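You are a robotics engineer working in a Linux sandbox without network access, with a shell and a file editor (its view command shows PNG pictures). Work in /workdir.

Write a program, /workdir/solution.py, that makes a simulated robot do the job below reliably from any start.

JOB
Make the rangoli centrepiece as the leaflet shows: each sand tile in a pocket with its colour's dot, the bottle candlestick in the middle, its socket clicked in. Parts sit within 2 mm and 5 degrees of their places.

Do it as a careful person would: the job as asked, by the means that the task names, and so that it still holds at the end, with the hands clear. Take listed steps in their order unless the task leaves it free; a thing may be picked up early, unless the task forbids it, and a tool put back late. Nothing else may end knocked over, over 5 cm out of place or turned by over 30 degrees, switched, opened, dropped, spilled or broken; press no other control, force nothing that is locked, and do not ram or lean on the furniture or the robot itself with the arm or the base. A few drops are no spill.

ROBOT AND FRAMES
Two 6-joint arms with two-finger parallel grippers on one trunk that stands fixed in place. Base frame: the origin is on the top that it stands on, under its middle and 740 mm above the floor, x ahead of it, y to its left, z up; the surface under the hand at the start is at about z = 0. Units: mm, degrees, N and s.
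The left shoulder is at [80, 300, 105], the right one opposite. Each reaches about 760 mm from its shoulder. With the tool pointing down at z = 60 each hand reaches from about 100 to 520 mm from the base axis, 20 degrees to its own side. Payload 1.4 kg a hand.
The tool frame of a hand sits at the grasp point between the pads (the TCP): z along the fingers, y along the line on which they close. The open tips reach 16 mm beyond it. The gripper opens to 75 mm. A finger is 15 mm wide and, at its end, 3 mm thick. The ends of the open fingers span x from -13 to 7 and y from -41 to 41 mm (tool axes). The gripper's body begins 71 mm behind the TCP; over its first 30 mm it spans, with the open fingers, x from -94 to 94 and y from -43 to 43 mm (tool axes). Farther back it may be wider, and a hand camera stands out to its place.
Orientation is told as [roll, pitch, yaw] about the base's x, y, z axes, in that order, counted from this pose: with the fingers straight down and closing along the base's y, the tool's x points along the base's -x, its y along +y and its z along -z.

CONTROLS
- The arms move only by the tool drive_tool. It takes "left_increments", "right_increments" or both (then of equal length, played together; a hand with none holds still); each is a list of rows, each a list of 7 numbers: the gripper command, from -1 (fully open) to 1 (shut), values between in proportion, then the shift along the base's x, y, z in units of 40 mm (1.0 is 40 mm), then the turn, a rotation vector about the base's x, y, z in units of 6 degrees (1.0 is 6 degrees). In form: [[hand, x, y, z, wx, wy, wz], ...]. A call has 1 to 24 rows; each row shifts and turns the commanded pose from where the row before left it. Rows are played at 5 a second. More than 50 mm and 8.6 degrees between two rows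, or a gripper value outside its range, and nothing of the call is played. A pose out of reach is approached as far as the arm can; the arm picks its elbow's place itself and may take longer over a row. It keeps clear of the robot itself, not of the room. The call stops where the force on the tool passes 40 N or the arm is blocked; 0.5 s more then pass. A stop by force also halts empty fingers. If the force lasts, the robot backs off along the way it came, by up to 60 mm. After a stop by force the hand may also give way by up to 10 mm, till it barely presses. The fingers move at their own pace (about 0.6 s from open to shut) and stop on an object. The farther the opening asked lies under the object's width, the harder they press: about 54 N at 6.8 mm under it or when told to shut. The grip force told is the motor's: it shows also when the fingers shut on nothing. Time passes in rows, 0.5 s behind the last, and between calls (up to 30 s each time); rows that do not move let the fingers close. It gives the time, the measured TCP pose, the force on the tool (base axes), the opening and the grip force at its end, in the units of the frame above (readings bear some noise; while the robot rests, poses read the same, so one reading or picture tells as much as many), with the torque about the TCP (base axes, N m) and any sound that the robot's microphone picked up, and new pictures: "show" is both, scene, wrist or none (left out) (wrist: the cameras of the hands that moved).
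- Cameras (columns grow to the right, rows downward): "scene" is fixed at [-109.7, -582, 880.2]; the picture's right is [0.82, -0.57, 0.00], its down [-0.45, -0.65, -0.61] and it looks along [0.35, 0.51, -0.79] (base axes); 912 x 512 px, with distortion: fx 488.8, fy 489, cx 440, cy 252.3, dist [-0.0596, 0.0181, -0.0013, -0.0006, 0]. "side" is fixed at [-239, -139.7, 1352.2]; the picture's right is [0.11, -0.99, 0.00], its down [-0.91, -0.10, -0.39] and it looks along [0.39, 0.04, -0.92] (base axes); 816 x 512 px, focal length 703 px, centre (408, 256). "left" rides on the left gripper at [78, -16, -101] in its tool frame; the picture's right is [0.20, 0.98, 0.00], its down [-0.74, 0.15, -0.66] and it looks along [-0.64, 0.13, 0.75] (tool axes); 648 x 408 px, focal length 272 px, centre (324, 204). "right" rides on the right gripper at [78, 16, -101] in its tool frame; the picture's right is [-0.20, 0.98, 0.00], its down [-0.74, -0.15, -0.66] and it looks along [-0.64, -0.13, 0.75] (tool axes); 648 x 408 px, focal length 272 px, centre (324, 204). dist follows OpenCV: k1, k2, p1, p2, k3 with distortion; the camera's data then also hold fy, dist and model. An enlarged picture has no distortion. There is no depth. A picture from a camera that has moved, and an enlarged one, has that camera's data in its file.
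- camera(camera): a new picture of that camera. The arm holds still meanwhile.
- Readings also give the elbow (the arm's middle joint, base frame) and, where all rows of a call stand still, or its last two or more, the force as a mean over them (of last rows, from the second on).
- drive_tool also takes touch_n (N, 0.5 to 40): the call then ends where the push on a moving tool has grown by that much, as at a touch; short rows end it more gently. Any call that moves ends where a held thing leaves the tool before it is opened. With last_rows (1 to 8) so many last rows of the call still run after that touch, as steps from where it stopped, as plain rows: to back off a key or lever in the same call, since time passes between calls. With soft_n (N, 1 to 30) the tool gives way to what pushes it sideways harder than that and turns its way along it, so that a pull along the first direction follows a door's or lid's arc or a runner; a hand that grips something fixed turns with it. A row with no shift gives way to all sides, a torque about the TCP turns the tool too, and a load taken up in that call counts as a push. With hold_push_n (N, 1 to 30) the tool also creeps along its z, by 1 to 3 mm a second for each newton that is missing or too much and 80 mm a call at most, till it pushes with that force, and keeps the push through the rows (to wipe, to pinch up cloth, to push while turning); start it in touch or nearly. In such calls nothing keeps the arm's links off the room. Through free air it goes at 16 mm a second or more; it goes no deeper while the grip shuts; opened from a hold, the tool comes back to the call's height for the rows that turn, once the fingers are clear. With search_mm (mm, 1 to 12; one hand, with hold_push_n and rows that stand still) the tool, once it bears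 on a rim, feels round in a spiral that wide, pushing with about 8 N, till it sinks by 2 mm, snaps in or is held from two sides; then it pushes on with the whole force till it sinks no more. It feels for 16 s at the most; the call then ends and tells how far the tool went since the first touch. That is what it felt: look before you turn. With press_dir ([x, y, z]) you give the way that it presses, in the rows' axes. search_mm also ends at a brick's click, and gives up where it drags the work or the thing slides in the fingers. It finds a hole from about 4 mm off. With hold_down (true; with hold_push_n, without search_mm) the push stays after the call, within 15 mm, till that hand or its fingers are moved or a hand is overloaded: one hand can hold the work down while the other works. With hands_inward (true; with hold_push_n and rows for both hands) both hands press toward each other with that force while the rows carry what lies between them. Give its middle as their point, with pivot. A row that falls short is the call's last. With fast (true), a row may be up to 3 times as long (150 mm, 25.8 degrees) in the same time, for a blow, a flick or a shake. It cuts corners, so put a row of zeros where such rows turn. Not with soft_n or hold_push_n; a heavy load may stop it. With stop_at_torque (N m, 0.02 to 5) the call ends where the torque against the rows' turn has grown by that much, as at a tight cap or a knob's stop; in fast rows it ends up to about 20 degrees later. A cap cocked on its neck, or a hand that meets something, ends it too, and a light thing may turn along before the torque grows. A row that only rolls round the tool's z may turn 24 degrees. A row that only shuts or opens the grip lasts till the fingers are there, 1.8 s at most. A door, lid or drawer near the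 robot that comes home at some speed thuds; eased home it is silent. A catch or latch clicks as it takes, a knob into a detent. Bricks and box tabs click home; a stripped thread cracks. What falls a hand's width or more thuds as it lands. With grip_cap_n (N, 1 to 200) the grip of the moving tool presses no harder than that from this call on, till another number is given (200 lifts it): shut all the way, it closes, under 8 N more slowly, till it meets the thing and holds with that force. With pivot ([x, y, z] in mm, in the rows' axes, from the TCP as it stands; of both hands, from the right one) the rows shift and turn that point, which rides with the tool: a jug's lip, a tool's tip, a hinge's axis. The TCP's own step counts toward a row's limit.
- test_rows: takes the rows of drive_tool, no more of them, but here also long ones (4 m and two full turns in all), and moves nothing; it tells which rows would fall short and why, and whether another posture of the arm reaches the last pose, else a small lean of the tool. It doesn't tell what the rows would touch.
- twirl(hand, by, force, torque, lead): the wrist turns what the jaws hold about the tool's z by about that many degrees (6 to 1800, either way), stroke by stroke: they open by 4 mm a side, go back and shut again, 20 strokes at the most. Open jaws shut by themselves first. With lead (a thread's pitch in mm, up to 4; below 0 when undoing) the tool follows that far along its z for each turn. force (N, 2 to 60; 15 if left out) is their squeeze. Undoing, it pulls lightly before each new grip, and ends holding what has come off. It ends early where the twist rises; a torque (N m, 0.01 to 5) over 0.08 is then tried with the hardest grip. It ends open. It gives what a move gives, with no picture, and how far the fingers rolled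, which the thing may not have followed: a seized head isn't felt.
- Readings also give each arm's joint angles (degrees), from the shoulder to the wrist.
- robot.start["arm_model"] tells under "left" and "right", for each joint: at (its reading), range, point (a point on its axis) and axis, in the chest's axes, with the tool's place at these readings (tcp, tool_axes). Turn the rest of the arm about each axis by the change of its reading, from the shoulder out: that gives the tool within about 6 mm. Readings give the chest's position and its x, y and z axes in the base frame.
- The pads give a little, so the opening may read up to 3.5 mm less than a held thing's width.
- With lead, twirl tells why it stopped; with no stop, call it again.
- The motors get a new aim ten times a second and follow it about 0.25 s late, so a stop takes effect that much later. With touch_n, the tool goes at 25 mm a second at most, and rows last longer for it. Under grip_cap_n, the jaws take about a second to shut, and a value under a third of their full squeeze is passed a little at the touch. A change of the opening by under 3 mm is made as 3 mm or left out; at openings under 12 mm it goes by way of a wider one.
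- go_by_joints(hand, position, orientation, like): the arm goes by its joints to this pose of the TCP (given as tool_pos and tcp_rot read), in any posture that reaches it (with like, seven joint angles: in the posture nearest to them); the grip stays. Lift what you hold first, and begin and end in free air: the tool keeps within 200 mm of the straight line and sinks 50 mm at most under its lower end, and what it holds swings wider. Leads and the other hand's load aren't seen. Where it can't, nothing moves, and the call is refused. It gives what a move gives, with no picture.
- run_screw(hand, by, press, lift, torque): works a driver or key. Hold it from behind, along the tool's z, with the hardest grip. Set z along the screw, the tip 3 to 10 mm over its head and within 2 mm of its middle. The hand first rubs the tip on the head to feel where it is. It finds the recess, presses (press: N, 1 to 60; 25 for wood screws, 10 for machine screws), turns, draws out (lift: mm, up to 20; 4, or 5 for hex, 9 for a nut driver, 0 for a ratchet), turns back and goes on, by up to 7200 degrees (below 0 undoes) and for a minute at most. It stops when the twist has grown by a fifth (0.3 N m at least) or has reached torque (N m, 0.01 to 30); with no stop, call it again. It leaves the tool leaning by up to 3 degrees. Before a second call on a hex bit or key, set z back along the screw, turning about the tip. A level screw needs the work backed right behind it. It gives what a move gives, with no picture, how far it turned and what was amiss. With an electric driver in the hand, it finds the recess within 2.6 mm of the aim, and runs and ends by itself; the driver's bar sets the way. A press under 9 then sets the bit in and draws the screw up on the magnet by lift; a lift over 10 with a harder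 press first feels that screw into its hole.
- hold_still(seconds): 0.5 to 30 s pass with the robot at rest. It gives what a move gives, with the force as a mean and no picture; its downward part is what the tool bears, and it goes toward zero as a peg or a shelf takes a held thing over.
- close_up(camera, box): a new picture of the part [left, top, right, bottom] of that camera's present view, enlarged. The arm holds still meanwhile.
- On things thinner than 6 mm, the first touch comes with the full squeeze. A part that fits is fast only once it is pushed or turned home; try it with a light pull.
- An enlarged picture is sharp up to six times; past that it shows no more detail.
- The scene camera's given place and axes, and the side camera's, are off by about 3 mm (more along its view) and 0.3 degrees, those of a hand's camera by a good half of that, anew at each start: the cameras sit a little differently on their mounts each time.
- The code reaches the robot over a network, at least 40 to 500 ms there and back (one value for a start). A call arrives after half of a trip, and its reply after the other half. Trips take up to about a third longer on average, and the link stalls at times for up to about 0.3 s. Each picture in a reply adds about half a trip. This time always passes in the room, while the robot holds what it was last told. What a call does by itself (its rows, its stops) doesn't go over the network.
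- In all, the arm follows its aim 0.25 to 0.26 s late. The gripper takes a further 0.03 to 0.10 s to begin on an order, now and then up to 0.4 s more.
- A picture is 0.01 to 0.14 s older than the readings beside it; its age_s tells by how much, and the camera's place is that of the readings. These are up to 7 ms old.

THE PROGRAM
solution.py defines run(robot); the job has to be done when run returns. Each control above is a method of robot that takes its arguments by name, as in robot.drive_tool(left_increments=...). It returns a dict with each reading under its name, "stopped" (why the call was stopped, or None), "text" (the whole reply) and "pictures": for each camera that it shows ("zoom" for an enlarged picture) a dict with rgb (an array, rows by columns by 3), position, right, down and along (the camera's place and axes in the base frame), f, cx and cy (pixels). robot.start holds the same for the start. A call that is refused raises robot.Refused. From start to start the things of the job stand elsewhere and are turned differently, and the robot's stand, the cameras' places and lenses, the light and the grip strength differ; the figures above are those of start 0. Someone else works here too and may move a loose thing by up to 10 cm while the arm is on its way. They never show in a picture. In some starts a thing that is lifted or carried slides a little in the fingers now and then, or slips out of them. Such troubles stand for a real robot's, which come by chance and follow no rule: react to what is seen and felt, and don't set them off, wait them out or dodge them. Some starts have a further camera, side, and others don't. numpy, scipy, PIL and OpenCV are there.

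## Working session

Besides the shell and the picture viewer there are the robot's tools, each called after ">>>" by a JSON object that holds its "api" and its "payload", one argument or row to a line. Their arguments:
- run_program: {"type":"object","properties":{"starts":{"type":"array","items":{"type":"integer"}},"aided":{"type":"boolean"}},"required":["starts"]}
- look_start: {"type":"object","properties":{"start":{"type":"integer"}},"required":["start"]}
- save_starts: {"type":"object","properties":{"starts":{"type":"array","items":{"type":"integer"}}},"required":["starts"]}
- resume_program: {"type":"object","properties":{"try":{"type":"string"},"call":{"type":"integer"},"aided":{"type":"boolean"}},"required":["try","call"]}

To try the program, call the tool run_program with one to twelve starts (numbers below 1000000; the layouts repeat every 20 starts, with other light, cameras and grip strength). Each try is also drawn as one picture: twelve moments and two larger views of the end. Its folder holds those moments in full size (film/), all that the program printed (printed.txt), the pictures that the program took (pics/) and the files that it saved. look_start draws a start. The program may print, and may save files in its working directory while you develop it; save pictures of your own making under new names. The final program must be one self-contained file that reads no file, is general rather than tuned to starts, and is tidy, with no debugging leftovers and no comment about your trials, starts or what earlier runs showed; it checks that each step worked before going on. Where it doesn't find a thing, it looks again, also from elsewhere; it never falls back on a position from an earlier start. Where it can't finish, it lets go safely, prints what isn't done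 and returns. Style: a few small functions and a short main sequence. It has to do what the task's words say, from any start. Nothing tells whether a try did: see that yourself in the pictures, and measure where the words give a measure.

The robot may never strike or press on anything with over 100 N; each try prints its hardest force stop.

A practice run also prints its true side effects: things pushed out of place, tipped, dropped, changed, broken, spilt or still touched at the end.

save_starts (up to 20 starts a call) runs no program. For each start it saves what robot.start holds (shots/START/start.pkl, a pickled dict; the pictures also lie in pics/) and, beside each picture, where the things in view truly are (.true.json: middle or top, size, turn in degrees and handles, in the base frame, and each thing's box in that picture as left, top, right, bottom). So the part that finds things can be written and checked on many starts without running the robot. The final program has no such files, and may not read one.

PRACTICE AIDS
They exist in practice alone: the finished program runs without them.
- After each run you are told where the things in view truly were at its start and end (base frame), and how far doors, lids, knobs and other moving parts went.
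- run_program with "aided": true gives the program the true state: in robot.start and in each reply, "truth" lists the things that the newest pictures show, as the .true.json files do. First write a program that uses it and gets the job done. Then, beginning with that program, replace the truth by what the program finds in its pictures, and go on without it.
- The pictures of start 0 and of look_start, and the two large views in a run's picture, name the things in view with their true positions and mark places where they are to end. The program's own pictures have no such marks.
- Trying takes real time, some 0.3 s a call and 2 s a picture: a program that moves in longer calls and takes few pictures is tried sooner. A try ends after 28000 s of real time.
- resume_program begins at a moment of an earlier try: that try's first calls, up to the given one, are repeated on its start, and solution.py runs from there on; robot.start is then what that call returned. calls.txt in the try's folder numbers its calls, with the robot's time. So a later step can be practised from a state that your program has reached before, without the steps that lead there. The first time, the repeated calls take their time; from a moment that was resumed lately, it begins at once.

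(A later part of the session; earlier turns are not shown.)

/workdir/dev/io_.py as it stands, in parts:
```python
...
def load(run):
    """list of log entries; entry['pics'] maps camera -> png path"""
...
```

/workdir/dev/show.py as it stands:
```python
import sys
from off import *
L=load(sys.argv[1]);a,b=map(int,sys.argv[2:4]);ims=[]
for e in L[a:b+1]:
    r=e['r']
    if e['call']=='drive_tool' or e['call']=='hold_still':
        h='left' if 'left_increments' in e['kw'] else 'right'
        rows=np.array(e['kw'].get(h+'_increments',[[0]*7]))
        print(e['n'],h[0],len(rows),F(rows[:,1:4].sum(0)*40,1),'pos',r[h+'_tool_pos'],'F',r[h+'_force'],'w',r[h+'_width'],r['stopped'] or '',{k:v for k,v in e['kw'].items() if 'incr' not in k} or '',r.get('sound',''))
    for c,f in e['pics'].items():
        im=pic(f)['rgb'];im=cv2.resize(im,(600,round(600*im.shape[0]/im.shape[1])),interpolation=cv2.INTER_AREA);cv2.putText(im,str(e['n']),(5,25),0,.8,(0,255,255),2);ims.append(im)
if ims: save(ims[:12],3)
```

```bash
cd /workdir/dev; python show.py 026_start30 598 625; grep -n -A25 "MOVE dish" ../runs/026_start30/notes.txt | head -80
```

```text
598 r 4 [4.6, -3.6, -13.0] pos [304.8, -460.4, 20.7] F [-0.8, 0.3, 0.4] w 70.2   
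599 r 2 [0.0, 0.0, 0.0] pos [305.2, -459.9, 20.8] F [-0.9, 0.2, 0.0] w 54.7   
600 r 6 [0.0, 0.0, 18.0] pos [305.6, -459.9, 36.4] F [-0.6, -0.7, -1.6] w 54.7   
602 r 3 [0.0, 0.0, 2.2] pos [305.6, -460.0, 38.8] F [-0.3, -1.5, -1.3] w 54.7   
603 r 24 [-34.5, 329.5, 183.3] pos [271.5, -132.0, 224.8] F [0.0, 0.7, 2.6] w 54.7   
604 r 1 [0.0, 0.0, 0.0] pos [271.4, -132.0, 224.8] F [0.1, 0.7, 2.8] w 54.7   
608 r 4 [1.9, 0.8, -12.9] pos [272.9, -130.6, 211.4] F [-0.3, 0.6, 0.4] w 54.7   
609 r 3 [0.7, -0.9, 0.4] pos [273.3, -132.0, 210.9] F [0.4, 1.9, 1.8] w 54.7   
610 r 3 [0.5, 0.0, -4.0] pos [273.6, -131.3, 206.4] F [2.0, 0.8, 1.5] w 54.7   
611 r 3 [-0.3, 0.1, 0.4] pos [274.1, -131.2, 207.1] F [-0.4, -2.1, -2.0] w 54.7   
612 r 3 [-0.5, -0.1, -0.1] pos [274.1, -131.4, 207.1] F [-2.2, -0.1, -0.8] w 54.7   
613 r 3 [-0.2, -0.4, -0.1] pos [273.3, -131.5, 207.6] F [-0.9, -1.1, -1.7] w 54.7   
614 r 3 [0.1, -0.1, -0.5] pos [272.3, -132.4, 206.1] F [1.0, 1.1, 1.5] w 54.7   
615 r 3 [0.9, 0.5, 0.6] pos [273.9, -131.0, 207.3] F [-1.1, -2.0, -2.8] w 54.7   
616 r 12 [0.0, 0.0, -29.4] pos [283.0, -122.9, 183.1] F [-0.7, -2.1, 8.2] w 54.7   
617 r 3 [-7.4, -6.5, -2.5] pos [280.1, -127.7, 182.4] F [0.0, 2.2, 12.4] w 54.7   
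618 r 5 [0.0, 0.0, 30.0] pos [267.2, -136.8, 205.2] F [-1.6, -1.8, -5.0] w 54.7   
619 r 4 [3.7, 6.4, 16.9] pos [270.7, -131.5, 222.5] F [-0.5, -0.1, -1.8] w 54.7   
621 r 2 [0.0, 0.0, 0.0] pos [270.7, -131.5, 222.6] F [-0.6, 0.4, -1.8] w 54.7   
622 r 24 [73.5, -130.0, -188.7] pos [343.2, -260.0, 33.6] F [-1.1, -0.6, -0.6] w 54.7   
623 r 5 [0.0, 0.0, 0.0] pos [343.4, -260.2, 33.6] F [-1.2, -0.9, -0.2] w 54.7   
625 r 3 [0.6, -2.2, -11.6] pos [344.0, -262.6, 23.7] F [2.6, 3.1, 7.8] w 54.7   
200:[593] MOVE dish right [329, -462, 6] -> home [274, -112, 168] 5.3 5 [-32, 5, 124, 35, 1, -2] [40, -4, 95, 73, 2, 4]
201-[596]  at [-1.12, -1.16, 2.98, -0.27, -0.14, -0.0] 0.85
202-[598]  grasp [0.49, 0.22, -0.01, 0.3, 0.36, 0.06]
203-[599]  width 54.7
204-[601]  held [-0.71, 0.71, 0.04, 0.06, 0.01, -0.09] 0.76
205-[605]  held [0.02, 0.04, 0.01, -0.04, 0.1, 0.01] 0.66
206-[606]  slate [1.56, -0.82, 0.12, 0.1, 0.07, -0.3]
207-[607]  bottle [0.64, 0.21, -0.21, -0.03, 0.08, 0.0] 0.8
208-[615]  over [0.74, 0.19, 25.35, -0.22, -0.24, -0.07]
209-[616]  down [10.59, 9.22, 2.32, 2.17, -2.74, -0.62] [-0.7, -2.1, 8.2] 
210-[617]  down [7.45, 5.2, 2.07, 2.81, -3.64, -0.32] [0.0, 2.2, 12.4] 
211-[620]  held [0.21, 0.12, -0.19, 0.19, -0.48, -0.21] 0.21
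212-[620] TROUBLE the dish cannot be made out in the fingers 
213-[624]  held [0.38, 0.07, 0.04, 0.08, -0.07, -0.14] 0.18
214-[627]  over [-0.14, -0.74, 7.25, -0.29, -0.08, 0.12]
215-[628]  down [-1.6, 1.83, -1.38, 0.5, 0.4, 0.27] [1.6, 5.4, 18.8] 
216-[633]  at [-2.22, 3.91, 0.78, -0.2, -0.12, 0.13] 0.76
217:[633] MOVE dish right [358, -248, 1] -> home [274, -112, 168] 5.5 5 [12, 12, 116, 57, 21, 91] [39, -4, 95, 73, -3, -11]
218-[636]  at [-0.21, -0.11, -0.12, -0.03, -0.04, -0.05] 0.79
219-[643]  grasp [0.04, -0.87, 0.42, 0.09, -0.12, 0.2]
220-[644]  width 54.7
221-[646]  held [-1.49, 0.86, 0.23, -0.14, -0.07, 0.09] 0.69
222-[650]  held [-0.07, -0.0, 0.07, -0.0, 0.02, -0.01] 0.59
223-[651]  slate [1.06, -0.04, 0.13, 0.11, -0.07, -0.22]
224-[652]  bottle [0.04, -1.56, 0.13, 0.13, 0.01, 0.0] 0.18
225-[652] TROUBLE the place for the dish cannot be made out 
226-[656]  held [-0.05, -0.01, 0.09, -0.01, -0.1, -0.04] 0.76
227-[657]  over [-0.32, -0.16, 7.1, 0.02, -0.03, 0.01]
228-[658]  down [-1.22, -0.46, -0.64, 0.0, 0.23, 0.09] [0.6, 0.5, 20.1] 
229-[663]  at [1.25, 0.54, 0.79, 0.04, 0.04, 0.1] 0.85
230:[663] MOVE dish right [109, -97, 1] -> home [274, -112, 168] 5.8 5 [69, -12, 140, 50, -18, -71] [41, -4, 95, 74, 8, 19]
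231-[666]  at [-0.05, 0.09, -0.25, -0.03, -0.01, 0.08] 0.85
232-[668]  grasp [-0.33, -0.22, 0.28, 0.04, 0.23, -0.02]
233-[669]  width 54.7
234-[671]  held [-0.85, 0.32, 0.09, -0.13, 0.12, 0.09] 0.76
235-[675]  held [-0.02, 0.01, 0.02, -0.1, 0.02, 0.06] 0.73
236-[676]  slate [1.64, 0.06, 0.32, 0.1, -0.04, -0.13]
237-[677]  bottle [0.81, 0.34, 0.06, -0.28, 0.09, 0.0] 0.14
238-[677] TROUBLE the place for the dish cannot be made out 
239-[681]  held [-0.04, -0.02, 0.07, 0.03, -0.09, -0.05] 0.73
240-[683]  over [-0.37, 0.93, 5.44, 0.1, 0.18, -0.02]
241-[684]  down [-0.76, -0.08, -0.33, -0.09, 0.27, -0.12] [0.9, -0.7, 20.5] 
242-[689]  at [1.21, 0.7, 0.88, 0.05, 0.03, 0.15] 0.87
243:[689] MOVE dish right [109, -97, 1] -> home [274, -112, 168] 6.4 6 [62, -8, 137, 57, -28, -96] [35, -10, 102, 67, -13, -27]
244-[692]  at [-0.45, -0.7, -0.38, -0.05, -0.06, -0.18] 0.78
245-[695]  grasp [-0.71, -0.04, 0.38, 0.03, -0.06, -0.23]
246-[696]  width 54.7
247-[698]  held [-0.81, 0.5, -0.2, -0.17, 0.28, 0.24] 0.73
248-[702]  held [-0.06, 0.03, 0.07, -0.05, -0.06, 0.05] 0.62
249-[703]  slate [-0.32, 0.86, 0.5, 0.04, 0.07, 0.07]
250-[704]  bottle [1.08, 1.47, 0.61, -0.22, 0.15, 0.0] 0.16
251-[704] TROUBLE the place for the dish cannot be made out 
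252-[707]  held [0.13, -0.02, -0.07, 0.0, 0.15, -0.01] 0.64
253-[708]  over [-0.13, 0.66, 7.23, 0.12, -0.13, 0.25]
254-[709]  down [-1.53, 0.44, -0.72, -0.04, 0.11, 0.09] [1.7, -1.0, 19.5] 
255-[714]  at [0.35, 2.04, 0.84, -0.05, 0.02, -0.12] 0.8
256:[714] MOVE dish right [108, -96, 1] -> home [274, -112, 168] 6.7 6 [64, -18, 145, 43, -24, -61] [45, -9, 100, 70, 19, 36]
257-[717]  at [-0.26, -0.13, 0.02, -0.03, 0.01, -0.11] 0.82
258-[719]  grasp [0.33, 0.03, -0.41, -0.32, 0.12, 0.01]
259-[720]  width 54.4
260-[722]  held [-0.76, 0.26, -0.03, 0.05, 0.29, -0.08] 0.7
261-[726]  held [0.04, 0.04, 0.04, 0.04, -0.16, -0.12] 0.7
262-[727]  slate [1.89, -0.37, 0.53, 0.2, -0.11, -0.15]
263-[728]  bottle [-0.78, -1.3, 0.53, 0.21, 0.1, 0.0] 0.15
264-[728] TROUBLE the place for the dish cannot be made out 
265-[731]  held [-0.23, -0.06, 0.16, -0.05, -0.08, 0.03] 0.76
266-[732]  over [-0.46, -0.36, 6.04, -0.09, 0.26, -0.0]
267-[733]  down [-0.63, -0.36, -1.18, -0.35, 0.26, 0.01] [-0.3, -4.0, 19.8] 
268-[738]  at [0.32, 0.79, 1.58, 0.18, 0.09, -0.08] 0.81
269:[738] MOVE dish right [108, -97, 2] -> home [274, -112, 168] 7.3 6 [81, -25, 150, 35, 17, 32] [33, -8, 99, 72, -19, -44]
270-[741]  at [0.79, -0.21, 0.01, 0.03, 0.09, -0.08] 0.81
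271-[743]  grasp [-0.09, -0.6, -0.33, 0.21, 0.17, 0.19]
272-[744]  width 54.4
273-[746]  held [0.47, -0.04, 0.23, 0.12, 0.12, -0.19] 0.67
274-[749]  held [0.05, -0.03, 0.0, 0.03, 0.03, -0.06] 0.65
275-[750]  slate [0.16, 0.41, -0.14, 0.18, -0.0, -0.07]
276-[751]  bottle [-0.51, -2.03, -0.56, 0.26, -0.05, 0.0] 0.16
277-[751] TROUBLE the place for the dish cannot be made out 
278-[754]  held [0.15, 0.04, -0.14, -0.08, 0.05, 0.05] 0.68
279-[755]  over [0.62, -0.95, 6.42, 0.07, -0.28, 0.31]
```

```bash
cd /workdir/dev; cat p3_parts.py; cat p6_plan.py
```

```text
# ---------------------------------------------------------------- shapes

class Shape:
    """An outline swept along a profile of (scale, height, colour from there on), from the foot up the outside."""

    def __init__(self, outline, profile):
        colours = np.array([step[2] for step in profile[:-1]])
        self.outline, self.bits = np.array(outline, float), np.array([bits_of(names) for names in colours])
        scale, z = np.array([step[:2] for step in profile], float).T
        V = self.corners = np.array([np.insert(self.outline * s, 2, h, axis=1) for s, h in zip(scale, z)])
        W = self.next = np.roll(V, -1, axis=1)
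        self.normals = np.cross(W[1:] - V[:-1], V[1:] - W[:-1])
        self.triangles = np.concatenate([np.stack(t, 2).reshape(-1, 3, 3) for t in (
            (V[:-1], W[:-1], W[1:]), (V[:-1], W[1:], V[1:]))])
        bend, named = np.diff(bearing(np.diff(scale), np.diff(z))), colours != ""
        self.drawn = (cos(bend) < 0.8) | (colours[1:] != colours[:-1]) & named[1:] & named[:-1]
        self.height, self.skin = z.max(), np.vstack([V, (V + W) / 2])[:, ::1 + len(outline) // 12].reshape(-1, 3)

    def facing(self, T, eye):
        return ((apply(inv(T), eye) - self.corners[:-1]) * self.normals).sum(2) > 0

    def patch(self, T, eye, colours):
        """Corners of the faces of these colours that face the eye."""
        faces = self.facing(T, eye) & (self.bits & bits_of(colours) > 0)[:, None]
        return apply(T, np.vstack([V[rings][faces] for V in (self.corners, self.next) for rings in np.s_[:-1, 1:]]))

    def edges(self, T, eye):
        """Points along the creases and outlines that face the eye, their directions, and the colours to each side."""
        V, W, front = apply(T, self.corners), apply(T, self.next), self.facing(T, eye)
        around = (front[1:] != front[:-1]) | (front[1:] & self.drawn[:, None])
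        upward = front != np.roll(front, 1, axis=1)
        a, b = np.vstack([V[1:-1][around], V[:-1][upward]]), np.vstack([W[1:-1][around], V[1:][upward]])
        counts = np.round(norm(b - a, axis=1) / 1.5).astype(int)
        share = np.concatenate([(np.arange(n) + 0.5) / max(n, 1) for n in counts])
        a, along = np.repeat(a, counts, 0), np.repeat(b - a, counts, 0)
        bits = self.bits[:, None] * front
        sides = np.vstack([np.dstack([bits[:-1], bits[1:]])[around], np.dstack([bits, np.roll(bits, 1, 1)])[upward]])
        return a + share[:, None] * along, along / norm(along, axis=1, keepdims=True), np.repeat(sides, counts, 0)


def prism(outline, height):
    return Shape(outline, [(0, 0, ""), (1, 0, ""), (1, height, ""), (0, height, "")])


CIRCLE = [(cos(a), sin(a)) for a in range(0, 360, 10)]
PETAL = [(-27.7, 0), (-8, -12), (6, -15), (17, -11.3), (27.9, 0), (17, 11.3), (6, 15), (-8, 12)]
DIAMOND = [(-19.8, 0), (0, -12), (19.8, 0), (0, 12)]
TILES = {"yellow petal": PETAL, "red petal": PETAL, "white diamond": DIAMOND, "blue diamond": DIAMOND}
TILE_FACES = {kind: kind.split()[0].replace("white", "white shade") for kind in TILES}
PROFILES = {
    "bottle": [(0, 0, ""), (23, 0, ""), (26.3, 4, "glass"), (26.9, 12, "blue"), (26.9, 30, "band"), (26.9, 36, "red"),
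               (26.9, 58, "band"), (26.9, 64, "yellow brass"), (26.9, 86, "brass orange"), (24, 99, "brass orange"),
               (19.7, 105.5, ""), (14.3, 110.5, ""), (12.8, 115, "glass"), (13.2, 122, "blue"), (13, 136, "glass"),
               (12.1, 137.5, ""), (13.5, 144, ""), (12.6, 150, ""), (9.5, 150, ""), (9.5, 125, "")],
    "ring": [(16.6, 0, ""), (21, 0, ""), (23.2, 1.5, "orange"), (23.2, 10.3, "wood"), (21.4, 12.1, "orange"),
             (16.9, 12.1, "wood"), (15.5, 10.7, ""), (15.5, 0.8, ""), (16.6, 0, ""), (21, 0, "")],
    "socket": [(0, 0, ""), (7.5, 0, ""), (8.7, 3, ""), (8.7, 12, ""), (17, 12, "brass"), (17, 16, "brass"),
               (13, 16, "brass"), (13, 36.8, "brass"), (11.7, 38, "brass"), (10.4, 36.8, ""), (10.4, 18, ""),
               (0, 18, "")],
    "dish": [(15, 0, ""), (25.5, 0, ""), (28, 2, ""), (28, 11, "white"), (26.3, 11, "white"), (26.3, 3, "white"),
             (13.4, 3, ""), (13.4, 1, ""), (15, 0, ""), (25.5, 0, "")],
    "candle": [(0, 0, ""), (8.8, 0, ""), (10, 1.7, ""), (10, 12, "cream white wood"), (10, 74.6, "cream white"),
               (0, 74.6, "")]}
SHAPES = {kind: Shape(TILES[kind], [(0, 0, ""), (0.9, 0, "foot"), (1, 1.5, "wood"), (1, 9, face), (1, 18, face),
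                                    (0, 18, "")]) for kind, face in TILE_FACES.items()}
SHAPES.update({kind: Shape(CIRCLE, profile) for kind, profile in PROFILES.items()})
UPPER_ARM_SHAPE = prism(np.array(CIRCLE[::6]) * 50, UPPER_ARM + 50)


def corners_of(kind, T):
    return apply(T, SHAPES[kind].skin)


def hand_blocks(hand, width):
    """The hand as blocks, each between two rectangles (x from, x to, y from, y to, z) in the tool's axes."""
    levels = [(-5, 3, 16), (-18, 7, 0), (-48, 19, -32), (-88, 32, -50)]
    fingers = [[(x, 7, side * width / 2, side * (width / 2 + thick), z) for x, thick, z in pair]
               for side in (-1, 1) for pair in zip(levels, levels[1:])]
    half, y = max(48, width / 2 + 32), 16 * SIDE[hand]
    boxes = [(-94, 7, -half, half, -57, -85), (-94, -15, -30, 30, -85, -170), (62, 94, y - 22, y + 22, -86, -135)]
    return fingers + [[(*box[:4], z) for z in box[4:]] for box in boxes]


def block_points(block, across, along):
    return np.array([(x, y, z) for x0, x1, y0, y1, z in np.linspace(*block, 2 + (block[0][4] - block[1][4]) // along)
                     for x in np.linspace(x0, x1, 2 + int((x1 - x0) / across))
                     for y in np.linspace(y0, y1, 2 + int(abs(y1 - y0) / across))])


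@cache
def hand_points(hand, width):
    return np.vstack([block_points(block, 14, 4 if k < 6 else 14) for k, block in enumerate(hand_blocks(hand, width))])


@cache
def grasp_points(hand, opening, width):
    """Points of the open hand, and of its fingertips once they have closed."""
    closed = hand_points(hand, width)
    return np.vstack([hand_points(hand, opening), closed[closed[:, 2] > 4]])


@cache
def finger_triangles(hand, width):
    blocks = [block_points(block, 999, 999) for block in hand_blocks(hand, width)[:7]]
    return np.concatenate([corners[ConvexHull(corners).simplices] for corners in blocks])


def triangles_of(solids):
    """Each solid is a shape and its pose."""
    return np.concatenate([apply(T, shape.triangles) for shape, T in solids])


def hidden(points, eye, triangles):
    """Which points the triangles hide from the eye."""
    triangles = (triangles - eye)[np.abs(np.linalg.det(triangles - eye)) > 1]
    a, b, c = ((points - eye).astype(np.float32) @ m.T for m in inv(triangles).astype(np.float32).transpose(2, 0, 1))
    return ((a > 0) & (b > 0) & (c > 0) & (a + b + c > 1 + 1 / norm(points - eye, axis=1, keepdims=True))).any(1)


def in_sight(view, points, solids):
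    """Which points are in the picture, and hidden neither by the solids nor by the camera's own hand and upper arm."""
    elbow, _, tool = links(view.arm.hand, view.q)
    upper_arm = view.tool @ inv(tool) @ elbow @ pose(ry=FOREARM_BEND - view.q[2]) @ pose(z=-UPPER_ARM - 50)
    screens = [apply(view.tool, finger_triangles(view.arm.hand, round(view.width - 0.5))),
               triangles_of([(UPPER_ARM_SHAPE, upper_arm), *solids])]
    clear = view.contains(view.pixels(points), 4)
    if clear.any():
        clear[clear] = ~hidden(points[clear], view.T[:3, 3], np.vstack(screens))
    return clear


# ---------------------------------------------------------------- measuring a part by its edges

def edge_clues(view, shape, T, reach, others):
    """For each visible edge point: how a step of the pose moves it, and where (mm) and how clearly edges cross it."""
    points, along, sides = shape.edges(T, view.T[:3, 3])
    keep = in_sight(view, points, [(shape, T), *others])
    if keep.sum() < 3:
        return np.zeros((0, 6)), np.zeros((0, 4)), np.zeros((0, 4)), np.zeros((0, 1))
    points, along, sides = points[keep], along[keep], sides[keep].T[..., None]
    pixels, scale = view.pixels(points), view.scale(points)[:, None]
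    along = view.pixels(points + along) - pixels
    across = along[:, ::-1] * [1, -1] / (norm(along, axis=1, keepdims=True) + 1e-9)
    own = apply(inv(T), points)
    slopes = np.transpose([((view.pixels(apply(moved(T, step), own)) - pixels) * across).sum(1)
                           for step in np.eye(6) / 10]) * 10 / scale
    grain = max(0.12, 0.6 / scale.mean())
    offsets = np.arange(-reach - 4 * grain, reach + 4 * grain, grain)
    image = cv2.medianBlur(view.rgb, int(1.4 * scale.mean()) | 1).astype(np.float32)
    image = cv2.GaussianBlur(image, (0, 0), grain * scale.mean())
    strip = sum(sample(image, (pixels + k * along)[:, None] + (across * scale)[:, None] * offsets[:, None])
                for k in np.linspace(-1.2, 1.2, 7)) / 7
    contrast = norm(strip[:, 2:] - strip[:, :-2], axis=2) / np.sqrt(strip[:, 1:-1].mean(2) + 20)
    left, mid, right = contrast[:, :-2], contrast[:, 1:-1], contrast[:, 2:]
    places = offsets[2:-2] + grain * np.clip((right - left) / (4 * mid - 2 * left - 2 * right + 1e-9), -0.5, 0.5)
    strength = np.where((mid >= left) & (mid > right), np.minimum(mid, 4) ** 2, 0)
    strength *= mid / (cv2.dilate(mid, np.ones((1, 7))) + 1e-9)
    colours = colour_bits(strip * view.arm.gain, 0.12)
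    fitting = ((sides == 0) | (sides & [colours[:, :-4], colours[:, 4:]] > 0)).all(0) & (strength > 0)
    strength *= np.where(fitting | ~fitting.any(1, keepdims=True), 1, 0.05)
    best = np.argsort(-strength + np.abs(places) / 10, axis=1)[:, :4]
    return slopes, np.take_along_axis(places, best, 1), np.take_along_axis(strength, best, 1), grain + 0 * scale


def fit_edges(views, shape, T, spread, reach=3, others=()):
    """The pose that fits the edges best, mostly within spread of T, and the share of its edges that were found."""
    start, stiffness = T, 1 / np.square(spread)
    for reach, tries in ((reach, 60), (1.5, 12), (1.2, 1)):
        slopes, places, strength, grain = map(np.concatenate, zip(
            *[edge_clues(view, shape, T, reach, others) for view in views]))
        if len(slopes) < 12:
            return start, 0
        steps = np.random.default_rng(0).normal(size=(tries, 6)) * np.minimum(spread, reach / 2) * np.linspace(
            0, 2, tries)[:, None]
        for blur in np.geomspace(reach / 4, 0.12, 10):
            variance, strain = blur ** 2 + grain ** 2, 4 + (steps - between(T, start)) ** 2 @ stiffness
            weight = strength * np.exp(-0.5 * (places - (steps @ slopes.T)[..., None]) ** 2 / variance)
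            support, pull = weight.sum(2), stiffness * 10 / strain[:, None] * len(slopes) / 20
            weight /= (support[..., None] + 1) * variance
            H = slopes.T * weight.sum(2)[:, None] @ slopes + pull[:, None] * np.eye(6)
            g = (weight * places).sum(2) @ slopes + pull * between(T, start)
            steps = np.linalg.solve(H, g[..., None])[..., 0]
        best = np.argmax(20 * np.log1p(support).mean(1) - 5 * np.log(strain))
        T = moved(T, steps[best])
    return T, (support[best] > 0.7).mean()


# ---------------------------------------------------------------- choosing how to move a part

STANDOFF, LIFT = pose(z=-35), 18


def grasps(width, height, depth=11.5, turns=(0,), centre=0, along=(0,), price=0, exact=True):
    """Tool poses in the part's axes; the pads meet the part at this height, so far beyond the TCP."""
    return [SimpleNamespace(width=width, opening=min(width + 14, 75), price=price + abs(pitch) / 20, exact=exact,
                            T=pose(centre, rz=turn) @ pose(x, 0, height + 3 * abs(sin(pitch)), ry=-pitch)
                            @ FINGERS_DOWN @ pose(-1, 0, -depth))
            for turn, x, pitch in product(turns, along, (-28, -20, -10, 0, 10, 20, 28, 35, 45))]


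def rough_grasps(outline, centre, turns):
    """Grasps from any side, under which a tile turns in the fingers; they serve to fetch one out of a tight spot."""
    widths = [2 * np.abs((np.array(outline) - [centre, 0]) @ [-sin(turn), cos(turn)]).max() for turn in turns]
    return [way for turn, width in zip(turns, widths)
            for way in grasps(width, 13, turns=(turn,), centre=centre, along=(-3, 3), price=10, exact=False)]


GRASPS = {
    "petal": grasps(30, 13, turns=(0, 180), centre=6) + grasps(30, 17.5, turns=(0, 180), centre=6, price=8)
    + grasps(55.6, 13, turns=(90, -90), price=8) + rough_grasps(PETAL, 3, range(0, 360, 8)),
    "diamond": grasps(24, 13, price=0.5) + grasps(20.6, 13, turns=(31, -31)) + grasps(39.6, 13, turns=(90,), price=4)
    + grasps(20.6, 13, turns=(31, -31), along=(-7, 7), price=4)
    + grasps(20.6, 17.5, turns=(31, -31), along=(-7, 0, 7), price=9) + rough_grasps(DIAMOND, 0, range(0, 180, 6)),
    "ring": grasps(46, 7.5) + grasps(46, 11.5, price=9), "dish": grasps(56, 7.5) + grasps(56, 11.5, price=9),
    "bottle": grasps(27, 134, 4), "socket": grasps(26, 28, 10), "candle": grasps(20, 55, 7)}
# The turns about its upright axis under which a part looks the same.
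ALIKE = {"petal": [0], "diamond": [0, 180], **{kind: range(0, 360, 15) for kind in PROFILES}}


def form_of(kind):
    return kind.split()[-1]


def price_of(arm, way, T, room, then):
    """How awkward a grasp is at a part's pose T, on the way there and after the shift that follows; inf if barred."""
    tool = T @ way.T
    if leeway(joints(arm.hand, tool)) < -2:
        return np.inf
    price = way.price + 10 * sum(norm(between(tool, tried)) < 12 for tried in arm.tried)
    body = grasp_points(arm.hand, round(way.opening), round(way.width))
    for P in (tool, tool @ STANDOFF, then @ tool):
        q = arm.angles(P, 1)
        hits, near = arm.crowding(q, room, body) if leeway(q) > 2 else (1, 0)
        if hits > 0:
            return np.inf
        price += near / 4 + 2 / leeway(q) + abs(q[5]) / 600
    return price


def holds(arm, kind, T, room, rise, among=None):
    """For each grasp that works on a part at T and above it: its least price, and the part's pose turned to suit."""
    ways, turned = GRASPS[form_of(kind)], [T @ pose(rz=turn) for turn in ALIKE[form_of(kind)]]
    best = {k: min(((price_of(arm, ways[k], U, room, pose(z=rise)), U) for U in turned), key=lambda hold: hold[0])
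            for k in among or [k for k, way in enumerate(ways) if way.exact]}
    return {k: hold for k, hold in best.items() if hold[0] < np.inf}


def moves(arm, part, takes, place, sets):
    """The ways to bring a part to a place with one grasp."""
    return [SimpleNamespace(price=takes[k][0] + sets[k][0], arm=arm, part=part, place=place, start=takes[k][1],
                            goal=sets[k][1], index=k, grasp=GRASPS[form_of(part.kind)][k])
            for k in takes.keys() & sets.keys()]
```

View /workdir/dev/v/a.png

```text
The path /workdir/dev/v/a.png does not exist. Please provide a valid path.
```

```bash
cd /workdir/dev; cat p1_geom.py; cat > t57.py <<'E'
from off import *
L=load('026_start30')
for e in L[613:620]:
    r=e['r']
    if e['call']=='drive_tool':
        print(e['n'],np.round(np.array(e['kw']['right_increments']),3).tolist()[:2]);print(r['text'][:900]);print()
E
python t57.py
```

```text
"""Build the rangoli centrepiece: tiles into their pockets, then the bottle candlestick.

The slate's printed dots calibrate both arms and their hand cameras. Every part is found by colour,
measured by its edges before the grasp and again in the fingers, and checked once it is let go.
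Units are mm, degrees and N; poses are 4 x 4 matrices.
"""
from collections import Counter
from contextlib import suppress
from functools import cache, cached_property
from itertools import product
from types import SimpleNamespace

import cv2
import numpy as np
from numpy.linalg import inv, norm
from scipy.optimize import least_squares
from scipy.spatial import ConvexHull, cKDTree

cv2.setNumThreads(1)
RNG = np.random.default_rng(1)


class Trouble(Exception):
    """A step did not work."""


# ---------------------------------------------------------------- poses

def sin(angle):
    return np.sin(np.radians(angle))


def cos(angle):
    return np.cos(np.radians(angle))


def bearing(x, y):
    return np.degrees(np.arctan2(y, x))


def pose(x=0, y=0, z=0, rx=0, ry=0, rz=0):
    """A shift and a rotation vector."""
    T = np.eye(4)
    T[:3, :3] = cv2.Rodrigues(np.radians([rx, ry, rz], dtype=float))[0]
    T[:3, 3] = x, y, z
    return T


def between(A, B):
    """The shift and the rotation vector from A to B, in the axes that both are given in."""
    R = B[:3, :3] @ A[:3, :3].T
    axis = np.array([R[2, 1] - R[1, 2], R[0, 2] - R[2, 0], R[1, 0] - R[0, 1]]) / 2
    return np.r_[B[:3, 3] - A[:3, 3], axis * bearing((np.trace(R) - 1) / 2, norm(axis)) / (norm(axis) + 1e-12)]


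def moved(T, step):
    """T shifted and turned about its own origin; undoes between()."""
    out = pose(0, 0, 0, *step[3:]) @ T
    out[:3, 3] = T[:3, 3] + step[:3]
    return out


def apply(T, points):
    return np.asarray(points, float) @ T[:3, :3].T + T[:3, 3]


def heading(T):
    return bearing(T[0, 0], T[1, 0])


def tilt(T):
    return bearing(T[2, 2], norm(T[:2, 2]))


# ---------------------------------------------------------------- the arms

SIDE = {"left": -1, "right": 1}
UPPER_ARM, FOREARM, FOREARM_BEND, WRIST, WRIST_TO_TCP = 264.05, 252.25, 13.77, 74.0, np.array([44.0, 0, 166.3])
JOINT_LOW, JOINT_HIGH = np.array([-145, -86, 24, -87.5, -86, -117]), np.array([145, 116, 173, 87.5, 86, 117])
FINGERS_DOWN = pose(ry=180)
# Mean and spread of an arm's errors: base place and tilt, joint zeros, sag, camera mount, play of the first joint.
ERROR_MEAN = np.array([0] * 11 + [0.45, 0.9, 1.1, 1.5] + [0] * 6 + [0.11])
ERROR_SPREAD = np.array([5] * 3 + [1] * 2 + [2] * 6 + [0.3, 0.5, 0.4, 0.8] + [2] * 3 + [0.2] * 3 + [0.05])


def arm_base(hand):
    return np.array([60, -300 * SIDE[hand], 105])


def links(hand, q):
    """Poses of the elbow, the wrist and the tool for six joint angles."""
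    elbow = pose(*arm_base(hand), rz=q[0]) @ pose(20, ry=q[1]) @ pose(z=UPPER_ARM, ry=q[2] - FOREARM_BEND)
    wrist = elbow @ pose(z=FOREARM, ry=q[3] + FOREARM_BEND)
    return elbow, wrist, wrist @ pose(z=WRIST, rx=q[4]) @ pose(rz=q[5]) @ pose(*WRIST_TO_TCP)


def joints(hand, T):
    """Joint angles for a tool pose; out of reach they break the elbow's limit."""
    x, y, z = apply(T, -WRIST_TO_TCP) - arm_base(hand)
    swing = bearing(x, y)
    R = pose(rz=-swing) @ T
    pitch = bearing(R[2, 2], R[0, 2]) % 360
    out, up = np.hypot(x, y) - 20 - WRIST * sin(pitch), z - WRIST * cos(pitch)
    fold = (out ** 2 + up ** 2 - UPPER_ARM ** 2 - FOREARM ** 2) / (2 * UPPER_ARM * FOREARM)
    fold = np.degrees(np.arccos(np.clip(fold, -1, 1))) if fold < 0.98 else -30
    shoulder = bearing(up, out) - bearing(UPPER_ARM + FOREARM * cos(fold), FOREARM * sin(fold))
    elbow = fold + FOREARM_BEND
    return np.array([swing, shoulder, elbow, pitch - shoulder - elbow,
                     -np.degrees(np.arcsin(R[1, 2])), bearing(R[1, 1], R[1, 0])])


def leeway(q):
    """Degrees left to the nearest joint limit."""
    return min((q - JOINT_LOW).min(), (JOINT_HIGH - q).min())


def balls(hand, q):
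    """Balls (x, y, z, radius) that cover an arm: eight up to the elbow, five on the forearm, three on the hand."""
    base, (elbow, wrist, tool) = pose(*arm_base(hand), rz=q[0]), links(hand, q)
    middles = [apply(base, [(0, 0, -60), (0, 0, 0)]), np.linspace(apply(base, [20, 0, 0]), elbow[:3, 3], 7)[:-1],
               np.linspace(elbow[:3, 3], wrist[:3, 3], 5), apply(wrist, [-80, 0, WRIST]),
               apply(tool, [(-37, 0, -51), (78, 17 * SIDE[hand], -120)])]
    return np.c_[np.vstack(middles), [52] * 2 + [36] * 6 + [58] * 5 + [48, 76, 30]]


def gap(some, others):
    return (norm(some[:, None, :3] - others[:, :3], axis=2) - some[:, 3:] - others[:, 3]).min()


def true_tool(hand, errors, q, play=0):
    """Where the tool really is when the motors read q."""
    elbow = UPPER_ARM * sin(q[1])
    forearm = FOREARM * sin(q[1] + q[2] - FOREARM_BEND)
    grip = (WRIST + 56 * cos(q[4])) * sin(q[1:4].sum()) + 9 * cos(q[5]) * cos(q[1:4].sum())
    load = np.array([(3.5 * elbow + 2.2 * forearm + grip) / 1000, (2.2 * forearm + grip) / 1000, grip / 200,
                     0.28 * sin(q[4]) * cos(q[1:4].sum())])
    T = links(hand, q + errors[5:11] + np.r_[errors[21] * play, errors[11:15] * load, 0])[2]
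    return pose(*arm_base(hand)) @ pose(*errors[:5]) @ pose(*-arm_base(hand)) @ T

613 [[1.0, -0.006, -0.01, -0.003, -0.018, -0.004, -0.009], [1.0, 0.0, 0.0, 0.0, 0.0, 0.0, 0.0]]
time_s: 1027.0
left_tool_pos: [134.6, 375.2, 220.0]
left_tcp_rot: [0.0, -39.7, 44.6]
left_force: [0.0, 0.2, -0.2]
left_mean force: [-0.66, 0.33, -0.07]
left_torque: [-0.02, -0.04, 0.0]
left_width: 34.2
left_grip_force: 0.1
left_joint angles: [-46.3, -54.7, 0.0, 114.5, 80.5, 88.9, -1.3]
left_elbow: [-75.0, 158.9, 257.9]
right_tool_pos: [273.3, -131.5, 207.6]
right_tcp_rot: [-0.8, -16.0, 35.0]
right_force: [-0.9, -1.1, -1.7]
right_mean force: [-0.33, -0.65, -1.17]
right_torque: [0.0, 0.0, 0.05]
right_width: 54.7
right_grip_force: 52.8
right_joint angles: [38.8, -2.3, 0.0, 87.2, 79.2, 91.8, 3.7]
right_elbow: [66.8, -294.1, 369.0]
right joints allow a turn about the tool's z of: [120.0, -130.0]
chest position: [-0.0, -0.1, 105.2]
chest axes: [[1.0, 0.0, 0.0], [0.0, 1.0, 0.0], [0.0, 0.0, 1.0]]

614 [[1.0, 0.004, -0.002, -0.012, -0.018, -0.004, 0.001], [1.0, 0.0, 0.0, 0.0, 0.0, 0.0, 0.0]]
time_s: 1028.1
left_tool_pos: [134.6, 375.2, 220.0]
left_tcp_rot: [0.0, -39.7, 44.6]
left_force: [-0.2, 0.0, -0.4]
left_mean force: [-0.02, 0.17, 0.12]
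left_torque: [-0.01, -0.02, -0.01]
left_width: 34.2
left_grip_force: 0.1
left_joint angles: [-46.3, -54.7, 0.0, 114.5, 80.5, 88.9, -1.3]
left_elbow: [-75.0, 158.9, 257.9]
right_tool_pos: [272.3, -132.4, 206.1]
right_tcp_rot: [-0.8, -15.8, 35.0]
right_force: [1.0, 1.1, 1.5]
right_mean force: [1.77, 2.07, 2.31]
right_torque: [-0.01, -0.03, -0.06]
right_width: 54.7
right_grip_force: 52.8
right_joint angles: [38.8, -2.5, 0.0, 87.6, 79.1, 91.8, 3.6]
right_elbow: [67.0, -295.0, 368.9]
right joints allow a turn about the tool's z of: [120.0, -130.0]
chest position: [-0.0, -0.1, 105.2]
chest axes: [[1.0, 0.0, 0.0], [0.0, 1.0, 0.0], [0.0, 0.0, 1.0]]

615 [[1.0, 0.022, 0.012, 0.015, -0.005, -0.023, -0.002], [1.0, 0.0, 0.0, 0.0, 0.0, 0.0, 0.0]]
time_s: 1029.3
left_tool_pos: [134.6, 375.2, 220.0]
left_tcp_rot: [0.0, -39.7, 44.6]
left_force: [0.0, 0.3, 0.9]
left_mean force: [-0.12, 0.23, -0.1]
left_torque: [0.02, -0.02, -0.02]
left_width: 34.2
left_grip_force: 0.2
left_joint angles: [-46.3, -54.7, 0.0, 114.5, 80.5, 88.9, -1.3]
left_elbow: [-75.0, 158.9, 257.9]
right_tool_pos: [273.9, -131.0, 207.3]
right_tcp_rot: [-1.3, -16.0, 35.2]
right_force: [-1.1, -2.0, -2.8]
right_mean force: [-1.77, -2.46, -3.15]
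right_torque: [0.05, -0.02, 0.03]
right_width: 54.7
right_grip_force: 53.4
right_joint angles: [39.1, -2.1, 0.0, 87.0, 79.2, 92.4, 3.8]
right_elbow: [67.9, -292.9, 369.1]
right joints allow a turn about the tool's z of: [120.0, -130.0]
chest position: [-0.0, -0.1, 105.2]
chest axes: [[1.0, 0.0, 0.0], [0.0, 1.0, 0.0], [0.0, 0.0, 1.0]]

616 [[1.0, 0.0, 0.0, -0.073, 0.0, 0.0, 0.0], [1.0, 0.0, 0.0, -0.073, 0.0, 0.0, 0.0]]
time_s: 1032.2
left_tool_pos: [134.7, 375.2, 220.0]
left_tcp_rot: [0.0, -39.7, 44.6]
left_force: [-0.7, 0.8, 0.0]
left_mean force: [-0.23, 0.39, -0.18]
left_torque: [-0.01, 0.01, -0.03]
left_width: 34.2
left_grip_force: 0.0
left_joint angles: [-46.3, -54.7, 0.0, 114.5, 80.5, 88.9, -1.3]
left_elbow: [-75.0, 158.9, 257.9]
right_tool_pos: [283.0, -122.9, 183.1]
right_tcp_rot: [-0.9, -19.5, 34.5]
right_force: [-0.7, -2.1, 8.2]
right_mean force: [-0.62, -0.83, 7.4]
right_torque: [0.13, -0.14, -0.06]
right_width: 54.7
right_grip_force: 52.9
right_joint angles: [39.2, -4.2, 0.0, 95.1, 69.8, 92.5, 4.5]
right_elbow: [60.0, -300.0, 368.1]
right joints allow a turn about the tool's z of: [120.0, -130.0]
chest position: [-0.0, -0.1, 105.2]
chest axes: [[1.0, 0.0, 0.0001], [0.0, 1.0, 0.0], [-0.0001, 0.0, 1.0]]

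617 [[1.0, -0.185, -0.161, -0.062, 0.0, 0.0, 0.0], [1.0, 0.0, 0.0, 0.0, 0.0, 0.0, 0.0]]
time_s: 1033.4
left_tool_pos: [134.6, 375.3, 220.0]
left_tcp_rot: [0.0, -39.7, 44.6]
left_force: [-0.5, -0.9, 0.0]
left_mean force: [-0.34, 0.03, 0.03]
left_torque: [0.0, 0.0, -0.03]
left_width: 34.2
left_grip_force: 0.1
left_joint angles: [-46.3, -54.7, 0.0, 114.5, 80.5, 88.9, -1.3]
left_elbow: [-75.0, 158.9, 257.9]
right_tool_pos: [280.1, -127.7, 182.4]
right_tcp_rot: [-0.9, -20.6, 34.6]
right_force: [0.0, 2.2, 12.4]
right_mean force: [0.4, 1.6, 12.44]
right_torque: [0.18, -0.27, -0.05]
right_width: 54.7
right_grip_force: 52.7
right_joint angles: [38.9, -6.5, 0.0, 97.6, 68.4, 92.4, 4.0]
right_elbow: [51.8, -306.2, 366.9]
right joints allow a turn about the tool's z of: [120.0, -130.0]
chest position: [-0.0, -0.1, 105.2]
chest axes: [[1.0, 0.0, 0.0001], [0.0, 1.0, 0.0], [-0.0001, 0.0, 1.0]]

618 [[1.0, 0.0, 0.0, 0.25, 0.0, 0.0, 0.0], [1.0, 0.0, 0.0, 0.25, 0.0, 0.0, 0.0]]
time_s: 1034.9
left_tool_pos: [134.6, 375.3, 220.0]
left_tcp_rot: [0.0, -39.7, 44.6]
left_force: [-0.5, 0.3, -0.5]
left_mean force: [-0.32, 0.34, -0.07]
left_torque: [0.0, -0.03, -0.02]
left_width: 34.2
left_grip_force: 0.1
left_joint angles: [-46.3, -54.7, 0.0, 114.5, 80.5, 88.9, -1.3]
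left_elbow: [-75.0, 158.9, 257.9]
right_tool_pos: [267.2, -136.8, 205.2]
right_tcp_rot: [-1.2, -16.3, 34.9]
right_force: [-1.6, -1.8, -5.0]
right_mean force: [-2.16, -1.8, -5.39]
right_torque: [0.0, -0.09, 0.0]
right_width: 54.7
right_grip_force: 52.7
right_joint angles: [39.0, -4.4, 0.0, 89.7, 78.5, 92.3, 3.9]
right_elbow: [60.1, -300.0, 368.0]
right joints allow a turn about the tool's z of: [120.0, -130.0]
chest position: [-0.0, -0.1, 105.2]
chest axes: [[1.0, 0.0, 0.0], [0.0, 1.0, 0.0], [0.0, 0.0, 1.0]]

619 [[1.0, 0.047, 0.08, 0.211, -0.009, 0.023, 0.053], [1.0, 0.047, 0.08, 0.211, -0.009, 0.023, 0.053]]
time_s: 1036.3
left_tool_pos: [134.6, 375.3, 220.0]
left_tcp_rot: [0.0, -39.7, 44.6]
left_force: [-0.3, 0.7, -0.4]
left_mean force: [-0.22, 0.0, -0.06]
left_torque: [0.0, 0.01, -0.04]
left_width: 34.2
left_grip_force: 0.0
left_joint angles: [-46.3, -54.7, 0.0, 114.5, 80.5, 88.9, -1.3]
left_elbow: [-75.0, 158.9, 257.9]
right_tool_pos: [270.7, -131.5, 222.5]
right_tcp_rot: [-0.9, -15.9, 35.6]
right_force: [-0.5, -0.1, -1.8]
right_mean force: [-0.58, -0.19, -1.77]
right_torque: [0.0, -0.04, -0.03]
right_width: 54.7
right_grip_force: 52.4
right_joint angles: [39.2, -1.4, 0.0, 82.6, 83.0, 91.9, 3.5]
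right_elbow: [70.9, -290.9, 369.1]
right joints allow a turn about the tool's z of: [120.0, -130.0]
chest position: [-0.0, -0.1, 105.2]
chest axes: [[1.0, 0.0, 0.0], [0.0, 1.0, 0.0], [0.0, 0.0, 1.0]]
```

```bash
cd /workdir/dev; cat off.py; ls /workdir /workdir/v 2>/dev/null | head -30; cat lean.py ends.py
```

```text
"""offline helpers"""
import os,glob,json,numpy as np
os.environ['OMP_NUM_THREADS']='1'
from io_ import load,pic
from PIL import Image
np.set_printoptions(precision=2,suppress=True,linewidth=200)
_src=''.join(open(f).read() for f in sorted(glob.glob('/workdir/dev/p[0-9]_*.py')))
open('/workdir/dev/main.py','w').write(_src)
from main import *
import main
def fake_arms(L):
    A={}
    for h in('left','right'):
        r=L[0]['r'];rx,ry,rz=r[h+'_tcp_rot']
        T=pose(*r[h+'_tool_pos'],rz=rz)@pose(ry=ry)@pose(rx=rx)@FINGERS_DOWN
        A[h]=SimpleNamespace(hand=h,width=75,play=0,errors=ERROR_MEAN.copy(),mount=inv(T)@camera_pose(pic(L[0]['pics'][h])),gain=np.ones(3),cast=np.ones(3))
    return A
def views_of(L,A):
    V={}
    for e in L[1:]:
        for h in A:
            if h+'_width' in e['r']: A[h].width=e['r'][h+'_width']
        for c,f in e['pics'].items():
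            h=e['kw'].get('camera') if c=='zoom' else c
            if h in A: V[e['n']]=View(A[h],pic(f))
    return V
def truth(s):
    seen={}
    for f in glob.glob(f'/workdir/shots/{s%20}/pics/*.true.json'):
        for t in json.load(open(f))['things']: seen[(t['name'],tuple(t['centre']))]=t
    return list(seen.values())
def save(ims,cols,name='a'):
    h=max(i.shape[0] for i in ims);w=max(i.shape[1] for i in ims);W=np.zeros((h*((len(ims)+cols-1)//cols),w*cols,3),np.uint8)
    for k,i in enumerate(ims): W[(k//cols)*h:(k//cols)*h+i.shape[0],(k%cols)*w:(k%cols)*w+i.shape[1]]=i
    Image.fromarray(W).save(f'/workdir/v/{name}.png')
def cal_run(name,ns=None):
    L=load(name);A=fake_arms(L);V=views_of(L,A);S=None;sg=[]
    for n,v in V.items():
        if v.f>300 or (ns and n not in ns): continue
        s=see_slate([v],S)
        if s is not None:
            S=s if S is None else S;sg.append((v,inv(v.T)@s))
    S=calibrate(list(A.values()),sg,S)
    for v in V.values(): v.update()
    return L,A,V,S,sg
def overlay(view,items,k=1.0,fingers=False):
    im=cv2.resize(view.rgb,None,fx=k,fy=k,interpolation=cv2.INTER_CUBIC)
    for shape,T in items:
        eye=view.T[:3,3];P=shape.edges(T,eye)[0]
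        P=P[in_sight(view,P,items)]
        for p in (view.pixels(P)+.5)*k-.5:
            if abs(p).max()<5000: cv2.circle(im,tuple(np.round(p*16).astype(int)),20,(0,255,255),-1,cv2.LINE_AA,4)
    if fingers:
        for t in blockers(view,[]): cv2.polylines(im,[np.round((view.pixels(t)+.5)*k).astype(np.int32)],True,(255,0,255),1)
    return im
def bench_of(r,D=None):
    import pickle
    D=D or pickle.load(open('/workdir/dev/surv2.pkl','rb'));A,V,S=D[r]
    L=load(r);st=dict(L[0]['r']);st['pictures']={k:pic(v) for k,v in L[0]['pics'].items()}
    b=Bench([Arm(SimpleNamespace(start=st),h) for h in SIDE]);b.slate=S;V=list(V.values());[v.__dict__.pop('colours',0) for v in V];b.map_table(V)
    for a in b.arms: a.errors=A[a.hand].errors
    b.places=b.read_places(V);b.take_stock(V);b.V=V
    return b
def map_pic(b,box,k=6):
    H=b.heights();im=np.dstack([np.clip(H*8,0,255),b.green*70,np.clip(H*2,0,255)]).astype(np.uint8)
    (i0,i1),(j0,j1)=cells(np.array([[box[0],box[2]],[box[1],box[3]]]))
    return cv2.resize(im[i0:i1,j0:j1][::-1,::-1].copy(),None,fx=k,fy=k,interpolation=0)
def replay(run):
    """views of a run with the calibration that it used"""
    import pickle
    L=load(run);A=fake_arms(L);fs=sorted(glob.glob(f'/workdir/runs/{run}/bench*.pkl'),key=lambda f:int(f.split('bench')[-1][:-4]))
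    b=pickle.load(open(fs[0],'rb'))
    for a in b.arms: A[a.hand].errors=a.errors
    b.fixed=b.fixed.astype(np.float32)
    return L,views_of(L,A),b
/workdir:
dev
k0.py
mont.py
pics
runs
shots
solution.py
start0
summ.py
v

/workdir/v:
a.png
b.png
scenes0.png
scenes12.png
scenes16.png
scenes4.png
scenes8.png
from off import *
import kin,sys
for run in sorted(os.listdir('../runs')):
    if not run.startswith(tuple(sys.argv[1:])): continue
    L=[json.loads(l) for l in open(f'../runs/{run}/log.jsonl')];last=-9
    for e in L:
        for k,v in e['r'].items():
            if 'leant' in k or 'out of reach' in k and e['n']-last>1 and 'meet' in v:
                print(run,e['n'],k[:50],'|',str(v)[:70],'| L',F(kin.joints('left',e['r']),0),'R',F(kin.joints('right',e['r']),0));last=e['n']
"""last hand-camera pictures of each run: candle after release (wide), and a final look"""
from off import *
import sys,re
ims=[]
for run in sorted(os.listdir('../runs')):
    if not run.startswith(tuple(sys.argv[1:])): continue
    L=load(run);P=[(e['n'],c,f) for e in L for c,f in e['pics'].items()]
    z=[p for p in P if p[1]=='zoom'];w=[p for p in P if p[1] in('left','right')]
    for n,c,f in (w[-1],z[-2]):
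        im=cv2.resize(pic(f)['rgb'],(480,302),interpolation=cv2.INTER_AREA);cv2.putText(im,f'{run} {n}',(5,20),0,.6,(0,255,255),2);ims.append(im)
    print(run,'snaps',sum('snap' in e['r'].get('heard','') for e in L),'other sounds',[e['r']['heard'] for e in L if e['r'].get('heard') and 'snap' not in e['r']['heard']][:4])
save(ims,4)
```

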